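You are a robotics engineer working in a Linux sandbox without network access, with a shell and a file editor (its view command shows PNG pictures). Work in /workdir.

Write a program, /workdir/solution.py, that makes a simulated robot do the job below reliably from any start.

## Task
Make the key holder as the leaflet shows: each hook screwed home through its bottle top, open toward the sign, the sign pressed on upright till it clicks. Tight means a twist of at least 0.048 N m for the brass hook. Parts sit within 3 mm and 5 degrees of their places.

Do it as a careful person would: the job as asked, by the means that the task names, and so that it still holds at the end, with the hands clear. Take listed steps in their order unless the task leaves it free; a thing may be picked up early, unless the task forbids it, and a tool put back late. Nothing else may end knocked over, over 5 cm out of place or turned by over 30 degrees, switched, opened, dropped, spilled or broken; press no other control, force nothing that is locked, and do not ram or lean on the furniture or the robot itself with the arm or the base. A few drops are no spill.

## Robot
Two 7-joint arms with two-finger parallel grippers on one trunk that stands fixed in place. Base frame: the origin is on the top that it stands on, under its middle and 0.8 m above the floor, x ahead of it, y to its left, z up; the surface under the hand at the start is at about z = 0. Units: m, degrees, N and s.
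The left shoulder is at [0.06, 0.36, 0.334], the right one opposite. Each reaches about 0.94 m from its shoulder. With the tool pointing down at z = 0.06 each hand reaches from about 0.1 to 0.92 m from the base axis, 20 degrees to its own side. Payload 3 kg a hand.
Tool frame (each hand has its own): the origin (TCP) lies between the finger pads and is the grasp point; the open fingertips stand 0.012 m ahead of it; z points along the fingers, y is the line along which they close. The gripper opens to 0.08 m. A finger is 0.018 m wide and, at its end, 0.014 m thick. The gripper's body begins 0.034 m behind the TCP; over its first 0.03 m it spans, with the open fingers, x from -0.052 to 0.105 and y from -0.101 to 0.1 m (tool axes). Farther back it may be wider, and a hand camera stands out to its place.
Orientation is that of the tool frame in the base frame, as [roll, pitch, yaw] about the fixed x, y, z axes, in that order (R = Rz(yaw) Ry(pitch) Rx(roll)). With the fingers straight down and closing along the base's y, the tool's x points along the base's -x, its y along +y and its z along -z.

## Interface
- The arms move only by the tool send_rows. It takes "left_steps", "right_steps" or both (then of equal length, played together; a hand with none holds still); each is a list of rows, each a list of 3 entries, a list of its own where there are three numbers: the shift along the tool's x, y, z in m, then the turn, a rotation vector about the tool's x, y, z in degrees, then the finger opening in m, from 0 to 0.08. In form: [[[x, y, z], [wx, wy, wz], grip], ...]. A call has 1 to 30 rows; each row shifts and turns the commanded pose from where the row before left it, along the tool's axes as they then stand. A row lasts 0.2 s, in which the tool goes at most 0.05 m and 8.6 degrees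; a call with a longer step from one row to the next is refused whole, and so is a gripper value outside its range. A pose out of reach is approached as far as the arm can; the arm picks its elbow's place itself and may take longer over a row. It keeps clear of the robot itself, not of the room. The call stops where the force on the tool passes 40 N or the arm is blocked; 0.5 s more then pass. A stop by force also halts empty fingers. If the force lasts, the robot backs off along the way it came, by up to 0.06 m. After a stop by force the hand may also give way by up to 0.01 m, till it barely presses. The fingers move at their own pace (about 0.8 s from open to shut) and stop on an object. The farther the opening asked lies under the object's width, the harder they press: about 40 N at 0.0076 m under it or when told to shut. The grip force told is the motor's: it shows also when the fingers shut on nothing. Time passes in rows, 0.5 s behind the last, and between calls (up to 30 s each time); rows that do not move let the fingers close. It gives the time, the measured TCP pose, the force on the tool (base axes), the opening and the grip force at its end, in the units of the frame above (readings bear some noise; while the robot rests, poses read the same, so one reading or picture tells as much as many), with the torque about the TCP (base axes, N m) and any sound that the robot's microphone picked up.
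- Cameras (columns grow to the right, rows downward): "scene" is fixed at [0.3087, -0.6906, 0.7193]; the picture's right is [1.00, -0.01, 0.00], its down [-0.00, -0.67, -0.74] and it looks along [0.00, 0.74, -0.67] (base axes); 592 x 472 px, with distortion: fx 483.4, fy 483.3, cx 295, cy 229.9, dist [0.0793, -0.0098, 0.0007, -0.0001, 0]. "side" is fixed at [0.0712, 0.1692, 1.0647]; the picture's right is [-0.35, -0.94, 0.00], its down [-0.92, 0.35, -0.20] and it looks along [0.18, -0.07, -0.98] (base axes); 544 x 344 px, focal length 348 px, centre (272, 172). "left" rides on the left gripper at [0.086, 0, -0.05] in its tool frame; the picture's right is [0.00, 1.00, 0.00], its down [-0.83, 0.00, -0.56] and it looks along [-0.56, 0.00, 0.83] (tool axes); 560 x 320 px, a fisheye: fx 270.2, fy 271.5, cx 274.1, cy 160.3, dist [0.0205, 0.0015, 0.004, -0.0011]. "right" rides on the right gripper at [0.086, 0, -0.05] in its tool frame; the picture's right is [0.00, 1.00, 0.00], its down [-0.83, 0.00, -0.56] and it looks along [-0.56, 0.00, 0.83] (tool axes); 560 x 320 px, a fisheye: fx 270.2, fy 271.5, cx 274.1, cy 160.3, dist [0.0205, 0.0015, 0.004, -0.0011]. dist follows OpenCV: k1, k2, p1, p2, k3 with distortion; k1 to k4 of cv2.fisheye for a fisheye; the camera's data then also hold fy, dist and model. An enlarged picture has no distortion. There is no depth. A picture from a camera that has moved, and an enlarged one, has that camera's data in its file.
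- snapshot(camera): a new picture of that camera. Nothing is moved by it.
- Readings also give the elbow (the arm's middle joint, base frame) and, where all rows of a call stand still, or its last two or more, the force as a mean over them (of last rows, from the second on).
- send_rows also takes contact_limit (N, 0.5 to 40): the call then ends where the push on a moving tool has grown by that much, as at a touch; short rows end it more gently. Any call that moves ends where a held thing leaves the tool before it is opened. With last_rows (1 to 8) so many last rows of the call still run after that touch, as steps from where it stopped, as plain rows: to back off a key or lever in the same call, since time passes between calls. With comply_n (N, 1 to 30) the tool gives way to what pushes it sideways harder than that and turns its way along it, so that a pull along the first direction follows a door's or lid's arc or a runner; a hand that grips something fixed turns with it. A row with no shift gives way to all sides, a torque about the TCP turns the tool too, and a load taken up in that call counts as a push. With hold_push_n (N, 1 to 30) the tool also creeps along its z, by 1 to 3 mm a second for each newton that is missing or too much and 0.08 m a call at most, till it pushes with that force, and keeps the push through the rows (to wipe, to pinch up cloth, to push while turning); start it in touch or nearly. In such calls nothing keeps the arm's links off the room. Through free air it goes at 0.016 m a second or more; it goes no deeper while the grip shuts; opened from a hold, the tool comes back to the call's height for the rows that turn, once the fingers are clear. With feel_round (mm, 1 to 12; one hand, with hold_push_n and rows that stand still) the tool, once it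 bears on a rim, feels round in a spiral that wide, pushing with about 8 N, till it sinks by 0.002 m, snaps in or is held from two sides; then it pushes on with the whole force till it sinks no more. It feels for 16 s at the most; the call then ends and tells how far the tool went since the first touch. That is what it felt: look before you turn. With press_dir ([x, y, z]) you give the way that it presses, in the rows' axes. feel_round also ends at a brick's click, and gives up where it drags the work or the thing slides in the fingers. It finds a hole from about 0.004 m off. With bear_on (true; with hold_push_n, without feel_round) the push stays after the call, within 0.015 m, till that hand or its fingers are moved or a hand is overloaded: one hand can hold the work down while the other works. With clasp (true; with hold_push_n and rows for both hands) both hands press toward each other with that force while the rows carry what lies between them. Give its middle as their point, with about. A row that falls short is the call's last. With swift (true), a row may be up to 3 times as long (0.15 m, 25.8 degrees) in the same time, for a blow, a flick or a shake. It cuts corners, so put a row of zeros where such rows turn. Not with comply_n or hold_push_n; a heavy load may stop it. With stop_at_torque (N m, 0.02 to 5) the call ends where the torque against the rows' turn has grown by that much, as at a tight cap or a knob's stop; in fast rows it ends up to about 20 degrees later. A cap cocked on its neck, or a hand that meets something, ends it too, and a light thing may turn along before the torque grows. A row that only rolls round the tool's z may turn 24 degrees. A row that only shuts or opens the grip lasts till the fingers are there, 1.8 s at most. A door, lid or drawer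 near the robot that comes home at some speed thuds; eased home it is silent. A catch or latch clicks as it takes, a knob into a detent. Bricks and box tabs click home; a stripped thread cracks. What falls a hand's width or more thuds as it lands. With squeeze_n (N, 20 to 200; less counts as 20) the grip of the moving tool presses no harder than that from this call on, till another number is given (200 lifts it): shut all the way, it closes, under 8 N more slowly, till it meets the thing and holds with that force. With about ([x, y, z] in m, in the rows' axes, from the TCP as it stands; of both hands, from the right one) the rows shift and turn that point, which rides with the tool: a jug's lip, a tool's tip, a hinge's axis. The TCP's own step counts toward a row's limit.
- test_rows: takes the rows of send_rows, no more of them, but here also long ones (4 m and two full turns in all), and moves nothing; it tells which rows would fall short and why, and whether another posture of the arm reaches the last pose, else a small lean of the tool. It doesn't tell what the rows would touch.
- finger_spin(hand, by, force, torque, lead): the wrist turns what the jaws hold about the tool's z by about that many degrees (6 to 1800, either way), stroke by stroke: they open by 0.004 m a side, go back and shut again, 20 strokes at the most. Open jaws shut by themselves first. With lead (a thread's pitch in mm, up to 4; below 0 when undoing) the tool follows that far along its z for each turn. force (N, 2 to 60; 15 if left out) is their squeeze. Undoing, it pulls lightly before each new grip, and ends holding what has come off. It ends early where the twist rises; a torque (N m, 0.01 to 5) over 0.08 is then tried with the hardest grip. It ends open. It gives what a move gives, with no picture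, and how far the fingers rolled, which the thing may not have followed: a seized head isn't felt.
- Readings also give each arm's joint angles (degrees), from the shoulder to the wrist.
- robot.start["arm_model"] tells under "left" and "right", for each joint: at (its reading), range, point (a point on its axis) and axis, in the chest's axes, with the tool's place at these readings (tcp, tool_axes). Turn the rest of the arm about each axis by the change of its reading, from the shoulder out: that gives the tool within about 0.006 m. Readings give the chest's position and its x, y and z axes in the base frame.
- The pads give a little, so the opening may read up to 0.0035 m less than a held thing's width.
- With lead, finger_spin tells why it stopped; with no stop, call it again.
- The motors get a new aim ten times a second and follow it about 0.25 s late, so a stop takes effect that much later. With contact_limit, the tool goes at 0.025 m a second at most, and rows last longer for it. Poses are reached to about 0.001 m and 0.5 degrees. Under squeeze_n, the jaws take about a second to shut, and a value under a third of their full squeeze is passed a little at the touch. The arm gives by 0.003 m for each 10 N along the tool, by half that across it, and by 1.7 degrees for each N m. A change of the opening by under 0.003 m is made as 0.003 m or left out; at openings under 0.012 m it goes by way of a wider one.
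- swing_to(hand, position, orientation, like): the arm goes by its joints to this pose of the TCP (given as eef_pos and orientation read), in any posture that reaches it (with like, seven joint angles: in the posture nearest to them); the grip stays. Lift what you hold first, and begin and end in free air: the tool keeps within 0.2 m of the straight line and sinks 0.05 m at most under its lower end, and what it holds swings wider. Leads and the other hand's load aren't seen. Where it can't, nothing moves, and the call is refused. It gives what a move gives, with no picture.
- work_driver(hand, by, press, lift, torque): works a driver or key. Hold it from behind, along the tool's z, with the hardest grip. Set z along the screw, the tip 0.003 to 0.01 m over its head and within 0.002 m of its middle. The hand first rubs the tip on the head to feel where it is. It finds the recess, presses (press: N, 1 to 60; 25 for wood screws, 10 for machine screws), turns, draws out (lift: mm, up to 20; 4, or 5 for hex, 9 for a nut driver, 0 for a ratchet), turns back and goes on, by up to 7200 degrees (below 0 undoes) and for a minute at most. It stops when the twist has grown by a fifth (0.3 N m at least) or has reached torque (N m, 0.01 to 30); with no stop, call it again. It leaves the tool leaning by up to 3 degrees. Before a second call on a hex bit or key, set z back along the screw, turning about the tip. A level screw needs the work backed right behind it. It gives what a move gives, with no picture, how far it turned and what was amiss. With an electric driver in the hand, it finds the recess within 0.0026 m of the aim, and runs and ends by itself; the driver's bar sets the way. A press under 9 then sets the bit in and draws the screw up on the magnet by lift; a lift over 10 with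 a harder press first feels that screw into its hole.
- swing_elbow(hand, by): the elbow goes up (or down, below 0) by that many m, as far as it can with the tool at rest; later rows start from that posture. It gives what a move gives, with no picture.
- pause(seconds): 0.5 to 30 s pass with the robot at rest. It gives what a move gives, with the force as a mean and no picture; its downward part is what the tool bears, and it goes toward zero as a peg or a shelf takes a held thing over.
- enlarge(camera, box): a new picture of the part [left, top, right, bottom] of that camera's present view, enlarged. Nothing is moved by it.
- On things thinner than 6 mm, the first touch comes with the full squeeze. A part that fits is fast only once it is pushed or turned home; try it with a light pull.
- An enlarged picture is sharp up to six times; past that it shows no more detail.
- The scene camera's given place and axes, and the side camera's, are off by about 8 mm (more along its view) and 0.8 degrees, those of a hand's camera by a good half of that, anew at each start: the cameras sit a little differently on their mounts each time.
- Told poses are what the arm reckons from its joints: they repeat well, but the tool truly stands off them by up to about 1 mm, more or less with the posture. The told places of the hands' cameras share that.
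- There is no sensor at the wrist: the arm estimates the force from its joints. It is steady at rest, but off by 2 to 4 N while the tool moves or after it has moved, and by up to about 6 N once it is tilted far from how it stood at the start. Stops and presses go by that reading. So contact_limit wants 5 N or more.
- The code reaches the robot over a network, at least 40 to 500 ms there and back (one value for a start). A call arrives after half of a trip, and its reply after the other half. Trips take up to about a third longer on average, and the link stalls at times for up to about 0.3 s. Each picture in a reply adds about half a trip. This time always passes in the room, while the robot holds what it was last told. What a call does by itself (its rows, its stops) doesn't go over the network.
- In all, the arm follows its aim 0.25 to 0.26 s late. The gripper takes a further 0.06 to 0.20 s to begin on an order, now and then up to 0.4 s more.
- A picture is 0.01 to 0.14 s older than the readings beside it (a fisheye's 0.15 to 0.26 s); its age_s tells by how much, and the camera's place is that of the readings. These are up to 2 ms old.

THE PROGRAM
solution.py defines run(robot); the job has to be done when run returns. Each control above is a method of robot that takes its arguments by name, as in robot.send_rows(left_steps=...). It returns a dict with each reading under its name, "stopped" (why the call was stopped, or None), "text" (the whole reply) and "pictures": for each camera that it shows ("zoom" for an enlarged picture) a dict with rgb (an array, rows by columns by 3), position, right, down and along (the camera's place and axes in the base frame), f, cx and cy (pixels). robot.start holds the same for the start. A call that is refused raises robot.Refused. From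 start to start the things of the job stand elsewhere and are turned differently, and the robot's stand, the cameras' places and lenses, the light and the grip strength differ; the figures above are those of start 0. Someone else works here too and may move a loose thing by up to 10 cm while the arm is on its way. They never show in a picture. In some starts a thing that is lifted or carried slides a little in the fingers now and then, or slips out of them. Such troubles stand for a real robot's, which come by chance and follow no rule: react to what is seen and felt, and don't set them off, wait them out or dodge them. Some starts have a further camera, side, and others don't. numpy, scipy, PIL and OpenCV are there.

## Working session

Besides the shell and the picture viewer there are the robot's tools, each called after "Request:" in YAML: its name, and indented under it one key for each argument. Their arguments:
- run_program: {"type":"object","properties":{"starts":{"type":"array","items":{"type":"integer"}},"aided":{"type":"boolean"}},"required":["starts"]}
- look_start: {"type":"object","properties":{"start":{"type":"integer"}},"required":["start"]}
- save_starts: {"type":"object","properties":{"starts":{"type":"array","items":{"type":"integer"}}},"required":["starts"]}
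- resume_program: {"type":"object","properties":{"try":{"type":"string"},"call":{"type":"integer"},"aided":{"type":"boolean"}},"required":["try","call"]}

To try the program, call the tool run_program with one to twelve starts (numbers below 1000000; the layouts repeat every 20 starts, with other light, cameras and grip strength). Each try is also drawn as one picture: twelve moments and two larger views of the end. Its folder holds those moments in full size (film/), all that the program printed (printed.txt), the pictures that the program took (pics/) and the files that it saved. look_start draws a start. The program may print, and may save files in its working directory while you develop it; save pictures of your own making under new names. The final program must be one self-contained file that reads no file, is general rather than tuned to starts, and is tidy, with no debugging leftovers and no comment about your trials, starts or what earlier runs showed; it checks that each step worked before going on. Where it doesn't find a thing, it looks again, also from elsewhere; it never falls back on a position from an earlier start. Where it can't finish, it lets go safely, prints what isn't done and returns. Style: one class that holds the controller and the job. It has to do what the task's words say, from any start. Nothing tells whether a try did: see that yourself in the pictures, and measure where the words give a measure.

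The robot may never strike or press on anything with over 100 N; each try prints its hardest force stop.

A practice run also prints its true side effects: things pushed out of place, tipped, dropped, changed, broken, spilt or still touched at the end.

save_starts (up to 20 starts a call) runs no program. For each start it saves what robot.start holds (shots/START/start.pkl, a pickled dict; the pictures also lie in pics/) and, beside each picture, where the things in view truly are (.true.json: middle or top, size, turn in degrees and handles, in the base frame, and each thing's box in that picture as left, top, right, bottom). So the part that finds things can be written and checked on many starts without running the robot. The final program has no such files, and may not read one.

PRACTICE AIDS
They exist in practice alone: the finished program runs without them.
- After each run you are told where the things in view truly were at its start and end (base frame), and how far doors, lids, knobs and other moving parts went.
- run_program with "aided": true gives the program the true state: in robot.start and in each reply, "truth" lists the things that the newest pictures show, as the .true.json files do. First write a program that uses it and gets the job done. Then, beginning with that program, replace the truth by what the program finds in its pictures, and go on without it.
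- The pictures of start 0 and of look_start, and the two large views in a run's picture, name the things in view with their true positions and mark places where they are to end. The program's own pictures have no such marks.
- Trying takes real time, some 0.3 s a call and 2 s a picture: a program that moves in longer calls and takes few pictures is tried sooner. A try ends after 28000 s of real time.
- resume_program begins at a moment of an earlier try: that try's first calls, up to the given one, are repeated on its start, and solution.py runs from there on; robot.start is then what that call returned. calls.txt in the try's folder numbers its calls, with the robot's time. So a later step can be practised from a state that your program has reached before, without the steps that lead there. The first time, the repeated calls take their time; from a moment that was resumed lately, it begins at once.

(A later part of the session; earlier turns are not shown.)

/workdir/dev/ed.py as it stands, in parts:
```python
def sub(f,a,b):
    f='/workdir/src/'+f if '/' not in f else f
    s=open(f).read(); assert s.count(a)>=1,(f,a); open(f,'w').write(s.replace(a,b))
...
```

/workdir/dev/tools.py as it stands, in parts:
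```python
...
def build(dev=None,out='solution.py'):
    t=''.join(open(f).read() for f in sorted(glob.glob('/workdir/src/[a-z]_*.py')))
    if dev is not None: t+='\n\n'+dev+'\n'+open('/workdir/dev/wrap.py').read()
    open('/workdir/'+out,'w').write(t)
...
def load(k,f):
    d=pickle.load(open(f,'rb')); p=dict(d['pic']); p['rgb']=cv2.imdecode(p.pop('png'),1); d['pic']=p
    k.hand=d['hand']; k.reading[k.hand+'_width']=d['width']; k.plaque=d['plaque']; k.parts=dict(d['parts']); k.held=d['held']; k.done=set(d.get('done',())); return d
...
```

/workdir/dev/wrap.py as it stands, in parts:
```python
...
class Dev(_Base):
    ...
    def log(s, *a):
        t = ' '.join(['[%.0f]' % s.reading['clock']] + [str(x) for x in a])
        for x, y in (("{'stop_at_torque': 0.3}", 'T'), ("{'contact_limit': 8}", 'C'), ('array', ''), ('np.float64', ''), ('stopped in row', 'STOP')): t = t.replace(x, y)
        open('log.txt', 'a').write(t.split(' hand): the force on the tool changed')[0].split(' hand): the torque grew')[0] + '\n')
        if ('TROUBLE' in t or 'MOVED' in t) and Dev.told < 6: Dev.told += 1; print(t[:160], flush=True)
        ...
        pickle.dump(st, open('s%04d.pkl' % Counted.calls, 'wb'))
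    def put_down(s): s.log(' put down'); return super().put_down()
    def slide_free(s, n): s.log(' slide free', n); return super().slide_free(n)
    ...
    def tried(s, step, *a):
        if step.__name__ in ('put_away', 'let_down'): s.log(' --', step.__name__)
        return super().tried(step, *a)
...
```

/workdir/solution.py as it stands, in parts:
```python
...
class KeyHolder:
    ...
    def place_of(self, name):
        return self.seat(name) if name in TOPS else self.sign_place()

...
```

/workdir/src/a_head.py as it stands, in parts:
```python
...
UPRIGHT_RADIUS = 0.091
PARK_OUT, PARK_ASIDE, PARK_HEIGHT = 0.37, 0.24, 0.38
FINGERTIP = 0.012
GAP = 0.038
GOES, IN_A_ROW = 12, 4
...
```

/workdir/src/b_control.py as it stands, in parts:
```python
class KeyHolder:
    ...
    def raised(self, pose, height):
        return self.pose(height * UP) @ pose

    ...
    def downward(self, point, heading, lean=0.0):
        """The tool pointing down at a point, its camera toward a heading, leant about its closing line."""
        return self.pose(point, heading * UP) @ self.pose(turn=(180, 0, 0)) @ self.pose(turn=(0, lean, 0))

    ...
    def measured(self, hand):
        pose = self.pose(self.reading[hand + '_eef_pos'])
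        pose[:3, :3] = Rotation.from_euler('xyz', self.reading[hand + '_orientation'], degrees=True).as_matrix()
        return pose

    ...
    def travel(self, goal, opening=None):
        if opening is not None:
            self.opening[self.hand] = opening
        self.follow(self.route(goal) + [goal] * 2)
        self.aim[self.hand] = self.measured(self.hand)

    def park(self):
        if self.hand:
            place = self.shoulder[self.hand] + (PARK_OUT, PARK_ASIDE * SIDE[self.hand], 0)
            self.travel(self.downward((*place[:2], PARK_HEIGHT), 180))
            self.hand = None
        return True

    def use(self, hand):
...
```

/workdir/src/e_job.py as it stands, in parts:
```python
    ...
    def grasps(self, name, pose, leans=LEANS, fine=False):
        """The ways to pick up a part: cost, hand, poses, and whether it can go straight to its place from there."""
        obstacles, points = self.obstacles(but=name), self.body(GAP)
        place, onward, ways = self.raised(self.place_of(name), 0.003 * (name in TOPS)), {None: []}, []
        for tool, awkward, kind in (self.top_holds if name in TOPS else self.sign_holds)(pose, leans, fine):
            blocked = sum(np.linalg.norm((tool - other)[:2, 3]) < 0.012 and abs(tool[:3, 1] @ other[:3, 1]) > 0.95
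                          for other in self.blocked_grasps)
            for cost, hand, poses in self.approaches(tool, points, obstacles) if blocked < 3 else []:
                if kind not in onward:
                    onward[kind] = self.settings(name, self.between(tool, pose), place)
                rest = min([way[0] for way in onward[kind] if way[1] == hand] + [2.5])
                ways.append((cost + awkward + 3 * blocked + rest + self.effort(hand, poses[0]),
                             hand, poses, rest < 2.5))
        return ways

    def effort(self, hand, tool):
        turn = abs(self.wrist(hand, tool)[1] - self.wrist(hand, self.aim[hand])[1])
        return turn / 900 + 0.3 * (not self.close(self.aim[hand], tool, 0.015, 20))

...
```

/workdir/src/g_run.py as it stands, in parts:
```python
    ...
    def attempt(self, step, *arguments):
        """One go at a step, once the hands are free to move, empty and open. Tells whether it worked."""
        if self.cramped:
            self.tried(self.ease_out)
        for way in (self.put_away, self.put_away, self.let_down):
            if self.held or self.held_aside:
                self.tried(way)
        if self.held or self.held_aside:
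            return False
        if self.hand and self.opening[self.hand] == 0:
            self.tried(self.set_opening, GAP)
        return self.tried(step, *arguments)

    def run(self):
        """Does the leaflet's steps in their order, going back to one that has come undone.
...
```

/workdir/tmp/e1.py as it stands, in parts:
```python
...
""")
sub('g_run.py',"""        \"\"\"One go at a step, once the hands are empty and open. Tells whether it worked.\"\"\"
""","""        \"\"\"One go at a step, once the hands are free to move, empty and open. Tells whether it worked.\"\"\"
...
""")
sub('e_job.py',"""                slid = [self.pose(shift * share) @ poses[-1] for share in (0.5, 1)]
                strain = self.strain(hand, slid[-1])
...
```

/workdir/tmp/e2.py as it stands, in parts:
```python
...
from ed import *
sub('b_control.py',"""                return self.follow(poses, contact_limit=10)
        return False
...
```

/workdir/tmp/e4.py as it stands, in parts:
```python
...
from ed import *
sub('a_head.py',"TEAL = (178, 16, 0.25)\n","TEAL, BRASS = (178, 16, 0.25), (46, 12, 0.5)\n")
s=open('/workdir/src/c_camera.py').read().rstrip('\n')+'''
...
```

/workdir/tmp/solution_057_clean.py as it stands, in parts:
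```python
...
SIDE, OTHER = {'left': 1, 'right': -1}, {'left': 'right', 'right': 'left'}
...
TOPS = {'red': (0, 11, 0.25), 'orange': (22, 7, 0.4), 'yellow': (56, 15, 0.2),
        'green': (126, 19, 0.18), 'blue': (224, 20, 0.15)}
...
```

```bash
cd /workdir; python3 - <<'E'
import glob,pickle,numpy as np,collections
R=[]
for d in sorted(glob.glob('runs/0[345]*')):
    fs=sorted(glob.glob(d+'/s0*.pkl'))
    if len(fs)<4: continue
    L=[];
    for f in fs:
        try: s=pickle.load(open(f,'rb'))
        except Exception as e: continue
        r=s['reading']; L.append((s['hand'],r['left_joint angles'][2],r['right_joint angles'][2]))
    m=max(max(abs(a),abs(b)) for _,a,b in L)
    R.append((m,d,L))
print(len(R)); print(np.round(sorted(r[0] for r in R)))
for m,d,L in sorted(R,key=lambda r:-r[0])[:8]+sorted(R,key=lambda r:-r[0])[len(R)//2:len(R)//2+3]:
    print(d,' '.join('%s%d/%d'%((h or '-')[0],a,b) for h,a,b in L))
E
```

```text
37
[ 36.  43.  43.  45.  46.  47.  50.  53.  55.  55.  57.  60.  60.  63.
  64.  66.  67.  67.  70.  79.  79.  80. 112. 119. 120. 121. 121. 123.
 125. 131. 134. 134. 137. 138. 141. 145. 154.]
runs/050_start128 -4/5 r3/0 r3/7 r3/-29 r3/35 r3/-103 l153/-142 r120/-73 r120/-69 r121/-45 r121/-81 r121/-81
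runs/054_start154 r7/19 r7/16 r15/45 r15/32 -11/-40 r15/-6 l130/8 l144/8 -125/-42
runs/031_start40 -120/-141 l41/-141 l50/-119 l40/-119 l109/-123 l109/-122 l108/-123 l109/-122 l109/-122 l107/-122 l70/-123 l68/-123 l21/-123
runs/036_start72 --1/4 r-7/12 r-7/25 l23/-16 l43/-19 r45/25 l114/-31 l103/-31 l112/-31 l126/-33 l138/-33 l114/-36 r0/12 l58/-48 l116/-51 r-1/-5 l57/-59 l117/-60 r52/-3
runs/032_start40 l40/-119 r123/-39 -124/-137 r124/-37 -21/-24
runs/043_start119 l-25/122 l-134/122 l-133/122 l-133/122 l-133/122 l-133/122 l-133/122 l-133/122 l-133/122 l-133/122 l-133/122 l-133/122 l-133/122 l-133/122 l-133/122 l-133/122 l-133/122 l-133/122 l-133/122 l-133/122 l-133/122 l-133/122 l-133/122 l-133/122 l-133/122 l-133/122 l-133/122
runs/045_start119 l-134/122 l-109/122 l-63/122 l-61/122 l-77/122 l-77/122
runs/038_start76 -0/5 r-4/15 l-92/-12 l-82/-12 r-129/18 l-66/-42 r-130/-5 r-130/18 l-32/-15 l-32/-15
runs/052_start113 -1/6 r-1/12 r-1/9 r-1/-11 r-1/-18 l39/-58 l43/-58 l48/-58 r15/30 r15/47 r15/32 r15/31 r15/25 r15/23 r15/22 l70/-22
runs/036_start10 -1/3 r1/16 r1/15 l43/-39 l45/-39 r5/13 l3/-47 r3/45 r3/49 r3/67 l32/12 l41/12 r8/15 r26/15 r26/15
runs/053_start154 -3/4 r-6/14 r-6/0 r-6/-2 r-6/11 r-6/14 l27/-15 r7/-9 r7/-1 r7/6 r7/13 r7/21 l67/-22
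```

```bash
cd /workdir; cat > tmp/t40.py <<'E'
import glob,pickle,numpy as np
from scipy.spatial.transform import Rotation as R
S=pickle.load(open('shots/0/start.pkl','rb'))
def fk(hand,q):
    M=S['arm_model'][hand]; T=np.eye(4); pts=[]
    for a,p,ax,v in zip(M['at'],M['point'],M['axis'],q):
        pts.append(T[:3,:3]@p+T[:3,3]+(0,0,0.334))
        r=R.from_rotvec(np.array(ax)*np.radians(v-a)).as_matrix(); J=np.eye(4); J[:3,:3]=r; J[:3,3]=p-r@p; T=T@J
    E=np.eye(4); E[:3,:3]=np.array(M['tool_axes']).T; E[:3,3]=M['tcp']; E=T@E; E[2,3]+=0.334; return E,np.array(pts)
N={'left':np.array([-33.3,-20.5,0,133.2,0,67.3,-33.3]),'right':np.array([33.3,-20.5,0,133.2,0,67.3,33.3])}
for h in N: print(h,fk(h,N[h])[0][:3,3].round(3), S['arm_model'][h]['range'])
N['right']=N['left'].copy(); N['left']=N['left'].copy()
for h in N:
  for s in (1,-1):
    q=N[h]*[s,1,1,1,1,1,s]; print(h,s,fk(h,q)[0][:3,3].round(3))
seen=set()
for f in sorted(glob.glob('runs/0[345]*/s0*.pkl')):
    try: s=pickle.load(open(f,'rb'))
    except Exception: continue
    r=s['reading']
    for h in N:
        q=np.array(r[h+'_joint angles']); p=np.array(r[h+'_eef_pos'])
        if s['hand']!=h and abs(p[2]-0.38)<0.01 and abs(abs(p[1])-0.6)<0.01 and abs(q[2])>30 and (h,round(q[2]/8)) not in seen:
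            seen.add((h,round(q[2]/8))); print(f[5:],h,q)
E
python3 tmp/t40.py
```

```text
left [0.428 0.602 0.38 ] [[-164.0, 164.0], [-99.0, 99.0], [-164.0, 164.0], [6.0, 174.0], [-164.0, 164.0], [-33.0, 179.0], [-209.0, 119.0]]
right [ 0.428 -0.118  0.38 ] [[-164.0, 164.0], [-99.0, 99.0], [-164.0, 164.0], [6.0, 174.0], [-164.0, 164.0], [-33.0, 179.0], [-209.0, 119.0]]
left 1 [0.428 0.602 0.38 ]
left -1 [0.428 0.118 0.38 ]
right 1 [ 0.428 -0.602  0.38 ]
right -1 [ 0.428 -0.118  0.38 ]
030_start40/s0422.pkl left [-122.5   70.5  120.   127.4  -56.    99.7   13. ]
030_start40/s0422.pkl right [ 102.8   27.1 -141.2  132.8   17.8   69.7  -48.2]
031_start40/s0472.pkl right [  65.3   57.2 -119.4  129.3   47.    88.8  -72.2]
032_start40/s0552.pkl left [-145.    41.3  124.   131.2  -34.1   77.3   -4.8]
032_start40/s0552.pkl right [  97.7   29.  -137.1  132.1   20.6   70.9  -50.1]
035_start68/s0159.pkl right [ 55.  -67.4 -60.5 128.3 -54.2  96.6  11.6]
035_start72/s0105.pkl right [ 15.8 -28.9 -42.5 132.4 -20.1  70.8 -16.3]
035_start76/s0064.pkl left [ 15.8 -28.  -42.6 132.  -19.8  70.7 -16.6]
036_start10/s0491.pkl right [ 22.3 -31.8 -47.5 131.9 -24.1  72.4 -12.8]
036_start19/s0191.pkl right [-139.6   47.5  121.3  130.8  -39.3   80.9   -0.4]
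036_start72/s0221.pkl left [-84.8 -29.6  45.1 132.   21.5  71.2 -51. ]
036_start72/s0274.pkl right [  2.6 -24.  -31.5 132.8 -13.2  68.6 -21.6]
036_start72/s0709.pkl right [ 43.4 -50.5 -59.4 130.2 -42.   83.5   2. ]
036_start76/s0065.pkl left [  7.5 -25.7 -35.8 132.7 -15.6  69.2 -20.1]
038_start76/s0097.pkl left [  87.2   35.2 -129.6  131.8   27.5   74.2  -56. ]
046_start119/s0188.pkl left [ 32.9 -40.2 -54.1 131.6 -32.6  76.8  -5.7]
```

```bash
cd /workdir; cat >> tmp/t40.py <<'E'
print()
n=np.array([-33.3,-20.5,0,133.2,0,67.3,-33.3])
for h,q in [('left',[-122.5,70.5,120.,127.4,-56.,99.7,13.]),('right',[102.8,27.1,-141.2,132.8,17.8,69.7,-48.2]),('right',[65.3,57.2,-119.4,129.3,47.,88.8,-72.2]),('left',[-145.,41.3,124.,131.2,-34.1,77.3,-4.8]),('right',[55.,-67.4,-60.5,128.3,-54.2,96.6,11.6]),('left',[87.2,35.2,-129.6,131.8,27.5,74.2,-56.]),('left',[-86.0,-30.5,45.7,132.3,22.6,71.6,-52.3])]:
    q=np.array(q); P=[fk(h,q+(n-q)*t) for t in np.linspace(0,1,21)]; X=np.array([p[0][:3,3] for p in P]); 
    print(h,q,'elbow',P[0][1][3].round(2),'tcp lo',X.min(0).round(2),'hi',X.max(0).round(2),'tilt',max(np.degrees(np.arccos(-p[0][2,2])) for p in P).round())
E
python3 tmp/t40.py | tail -7
```

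```text
left [-122.5   70.5  120.   127.4  -56.    99.7   13. ] elbow [-0.03  0.64  0.48] tcp lo [0.4  0.49 0.15] hi [0.45 0.6  0.38] tilt 42.0
right [ 102.8   27.1 -141.2  132.8   17.8   69.7  -48.2] elbow [ 0.09 -0.26  0.64] tcp lo [ 0.41 -0.61  0.21] hi [ 0.43 -0.59  0.38] tilt 23.0
right [  65.3   57.2 -119.4  129.3   47.    88.8  -72.2] elbow [ 0.23 -0.17  0.54] tcp lo [ 0.36 -0.64  0.17] hi [ 0.43 -0.59  0.38] tilt 36.0
left [-145.    41.3  124.   131.2  -34.1   77.3   -4.8] elbow [-0.04  0.52  0.6 ] tcp lo [0.41 0.56 0.19] hi [0.44 0.6  0.38] tilt 29.0
right [ 55.  -67.4 -60.5 128.3 -54.2  96.6  11.6] elbow [-0.04 -0.63  0.49] tcp lo [ 0.38 -0.61  0.38] hi [ 0.43 -0.58  0.49] tilt 10.0
left [  87.2   35.2 -129.6  131.8   27.5   74.2  -56. ] elbow [0.13 0.22 0.62] tcp lo [0.4  0.59 0.2 ] hi [0.43 0.62 0.38] tilt nan
left [-86.  -30.5  45.7 132.3  22.6  71.6 -52.3] elbow [0.11 0.25 0.64] tcp lo [0.42 0.6  0.38] hi [0.43 0.6  0.4 ] tilt 2.0/workdir/tmp/t40.py:29: RuntimeWarning: invalid value encountered in arccos
  print(h,q,'elbow',P[0][1][3].round(2),'tcp lo',X.min(0).round(2),'hi',X.max(0).round(2),'tilt',max(np.degrees(np.arccos(-p[0][2,2])) for p in P).round())
```

```bash
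cd /workdir; cat > tmp/s_sw.py <<'E'
VERBOSE=1; HOOKS=list(TOPS)
def SCRIPT(k):
    def show(t,h,r):
        k.reading.update(r); print(t, r['clock'], r[h+'_joint angles'], r[h+'_elbow'], r[h+'_eef_pos'], r[h+'_orientation'], r.get('stopped'),[l for l in r['text'].split('\n') if not l.startswith(('left','right','chest','clock'))][:2])
    h='left'; show('now',h,k.robot.start); s=SIDE[h]
    n=np.array([-33*s,-20,0,133,0,67,-33*s])
    try: show('swing',h,k.robot.swing_to(hand=h,position=k.reading[h+'_eef_pos'],orientation=k.reading[h+'_orientation'],like=n.tolist()))
    except k.robot.Refused as e: print('refused',e)
E
python3 dev/tools.py "$(cat tmp/s_sw.py)" 038_start76 97
```

```text
(no output)
```

Request:
resume_program:
  try: "038_start76"
  call: 97

```text
start 76: the program ran to its end; ended at 192 s after 1 calls; force stops 0; side effects: none; picture: runs/061_start76/film.png
truly, at the start (base frame, m): drilled red top middle [0.434, 0.368, 0.012], turned -177.0 degrees; drilled orange top middle [0.187, 0.043, 0.015], turned 81.0 degrees; drilled yellow top middle [0.202, 0.1, 0.015], turned 160.0 degrees; drilled green top middle [0.196, 0.365, 0.013], turned -147.0 degrees; drilled blue top middle [0.261, 0.316, 0.015], turned 46.0 degrees; brass hook middle [0.425, 0.16, 0.061], turned -90.0 degrees; brass hook middle [0.425, 0.085, 0.061], turned -90.0 degrees; brass hook middle [0.425, 0.01, 0.061], turned -90.0 degrees; brass hook middle [0.425, -0.065, 0.061], turned -90.0 degrees; brass hook middle [0.425, -0.14, 0.061], turned -90.0 degrees; white sign middle [0.323, -0.292, 0.016], turned -151.0 degrees; key holder leaflet middle [0.688, 0.096, 0.133], turned -75.0 degrees; wooden hanger middle [0.668, 0.649, 0.006], turned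 -88.0 degrees; key holder board middle [0.33, 0.01, 0.017], turned -90.0 degrees; silver top board middle [0.36, 0.645, 0.024], turned -89.0 degrees; orange spray button middle [0.77, -0.47, 0.19], slid to -0.0 (shut 0.0, open 0.003)
truly, at the end (base frame, m): drilled red top middle [0.274, 0.161, 0.029], turned 147.0 degrees; drilled orange top middle [0.273, 0.086, 0.029], turned 96.0 degrees; drilled yellow top middle [0.274, 0.01, 0.029], turned 145.0 degrees; drilled green top middle [0.196, 0.365, 0.013], turned -147.0 degrees; drilled blue top middle [0.261, 0.316, 0.015], turned 46.0 degrees; brass hook middle [0.425, 0.16, 0.061], turned -90.0 degrees; brass hook middle [0.425, 0.085, 0.061], turned -90.0 degrees; brass hook middle [0.425, 0.01, 0.061], turned -90.0 degrees; brass hook middle [0.425, -0.065, 0.061], turned -90.0 degrees; brass hook middle [0.425, -0.14, 0.061], turned -90.0 degrees; white sign middle [0.323, -0.292, 0.016], turned -151.0 degrees; teal plaque middle [0.295, 0.011, 0.022], turned -90.0 degrees; key holder board middle [0.33, 0.01, 0.017], turned -90.0 degrees; silver top board middle [0.36, 0.645, 0.024], turned -89.0 degrees; wooden batten middle [0.355, 0.53, 0.01], turned -89.0 degrees; key holder leaflet middle [0.688, 0.096, 0.133], turned -75.0 degrees
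truly, parts that move: orange spray button slides from 0 (shut) to 3 (open) mm: -0 at the start, -0 to -0 on the way, -0 at the end; bit holder turns from 0 (shut) to 360 (open) degrees: 0 at the start, 0 to 0 on the way, 0 at the end; direction switch slides from 0 (shut) to 8 (open) mm: 0 at the start, 0 to 0 on the way, 0 at the end; screwdriver trigger slides from 0 (shut) to 8 (open) mm: -0 at the start, -0 to -0 on the way, -0 at the end
now 186.5 [87.2, 35.2, -129.6, 131.8, 27.5, 74.2, -56.0] [0.1301, 0.224, 0.6221] [0.4274, 0.5999, 0.3823] [-180.0, 0.1, -179.7] None ['5.08 times; it has an f, cx and cy of its own']
swing 192.2 [-33.1, -21.1, -0.1, 133.4, 0.1, 67.4, -32.8] [0.029, 0.34, 0.6591] [0.4275, 0.5998, 0.3828] [-180.0, 0.3, -179.5] None []
```

```bash
cd /workdir; cp -r src tmp/src_bak_0640; python3 - <<'E'
import sys; sys.path.insert(0,'dev')
from ed import sub
sub('a_head.py',"PARK_OUT, PARK_ASIDE, PARK_HEIGHT = 0.37, 0.24, 0.38\n","PARK_OUT, PARK_ASIDE, PARK_HEIGHT = 0.37, 0.24, 0.38\nPARK_JOINTS = {'left': [-33, -20, 0, 133, 0, 67, -33], 'right': [33, -20, 0, 133, 0, 67, 33]}\n")
sub('b_control.py','''    def park(self):
        if self.hand:
            place = self.shoulder[self.hand] + (PARK_OUT, PARK_ASIDE * SIDE[self.hand], 0)
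            self.travel(self.downward((*place[:2], PARK_HEIGHT), 180))
            self.hand = None
        return True
''','''    def upper_arm_roll(self):
        return abs(self.reading[self.hand + '_joint angles'][2])

    def straighten(self):
        """Brings the elbow of the parked arm up again: swung aside, it stays so and gets in the other arm's way."""
        hand = self.hand
        self.reading.update(self.robot.swing_to(hand=hand, position=self.reading[hand + '_eef_pos'],
                                                orientation=self.reading[hand + '_orientation'],
                                                like=PARK_JOINTS[hand]))
        self.aim[hand] = self.measured(hand)

    def park(self):
        if self.hand:
            place = self.shoulder[self.hand] + (PARK_OUT, PARK_ASIDE * SIDE[self.hand], 0)
            self.travel(self.downward((*place[:2], PARK_HEIGHT), 180))
            if self.upper_arm_roll() > 10:
                self.tried(self.straighten)
            self.hand = None
        return True
''')
sub('e_job.py','''        place, onward, ways = self.raised(self.place_of(name), 0.003 * (name in TOPS)), {None: []}, []
''','''        place, onward, ways = self.raised(self.place_of(name), 0.003 * (name in TOPS)), {None: []}, []
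        refused = [hand for hand, end in self.refusals if np.linalg.norm((end - place)[:3, 3]) < 0.06]
''')
sub('e_job.py','''                ways.append((cost + awkward + 3 * blocked + rest + self.effort(hand, poses[0]),
                             hand, poses, rest < 2.5))
''','''                doubt = 3 * blocked + min(0.2 * refused.count(hand), 2)
                ways.append((cost + awkward + doubt + rest + self.effort(hand, poses[0]), hand, poses, rest < 2.5))
''')
sub('g_run.py','''        """One go at a step, once the hands are free to move, empty and open. Tells whether it worked."""''','''        """One go at a step, once the arms are free to move and the hands empty and open. Tells whether it worked."""''')
sub('g_run.py','''            self.tried(self.set_opening, GAP)
        return''','''            self.tried(self.set_opening, GAP)
        if self.hand and self.upper_arm_roll() > 35:
            self.tried(self.park)
        return''')
E
python3 - <<'E'
s=open('/workdir/dev/wrap.py').read()
if 'def straighten' not in s:
    s=s.replace("    def put_down(s):","    def straighten(s):\n        b = s.reading[s.hand + '_joint angles']; t = s.reading['clock']; super().straighten(); s.log(' straightened', s.hand, b, '->', s.reading[s.hand + '_joint angles'], '%.1f s' % (s.reading['clock'] - t), s.reading['stopped'], s.reading[s.hand + '_width'])\n    def put_down(s):")
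    open('/workdir/dev/wrap.py','w').write(s)
E
python3 dev/tools.py; awk 'length>120' solution.py; python3 -c "import ast;ast.parse(open('/workdir/solution.py').read())"; grep -n "def attempt" -A18 solution.py; python3 dev/tools.py "VERBOSE=0; HOOKS=[]"
```

```text
1772:    def attempt(self, step, *arguments):
1773-        """One go at a step, once the arms are free to move and the hands empty and open. Tells whether it worked."""
1774-        if self.cramped:
1775-            self.tried(self.ease_out)
1776-        for way in (self.put_away, self.put_away, self.let_down):
1777-            if self.held or self.held_aside:
1778-                self.tried(way)
1779-        if self.held or self.held_aside:
1780-            return False
1781-        if self.hand and self.opening[self.hand] == 0:
1782-            self.tried(self.set_opening, GAP)
1783-        if self.hand and self.upper_arm_roll() > 35:
1784-            self.tried(self.park)
1785-        return self.tried(step, *arguments)
1786-
1787-    def run(self):
1788-        """Does the leaflet's steps in their order, going back to one that has come undone.
1789-
1790-        A part that has had several goes in vain waits till the others of its step have had theirs.
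```

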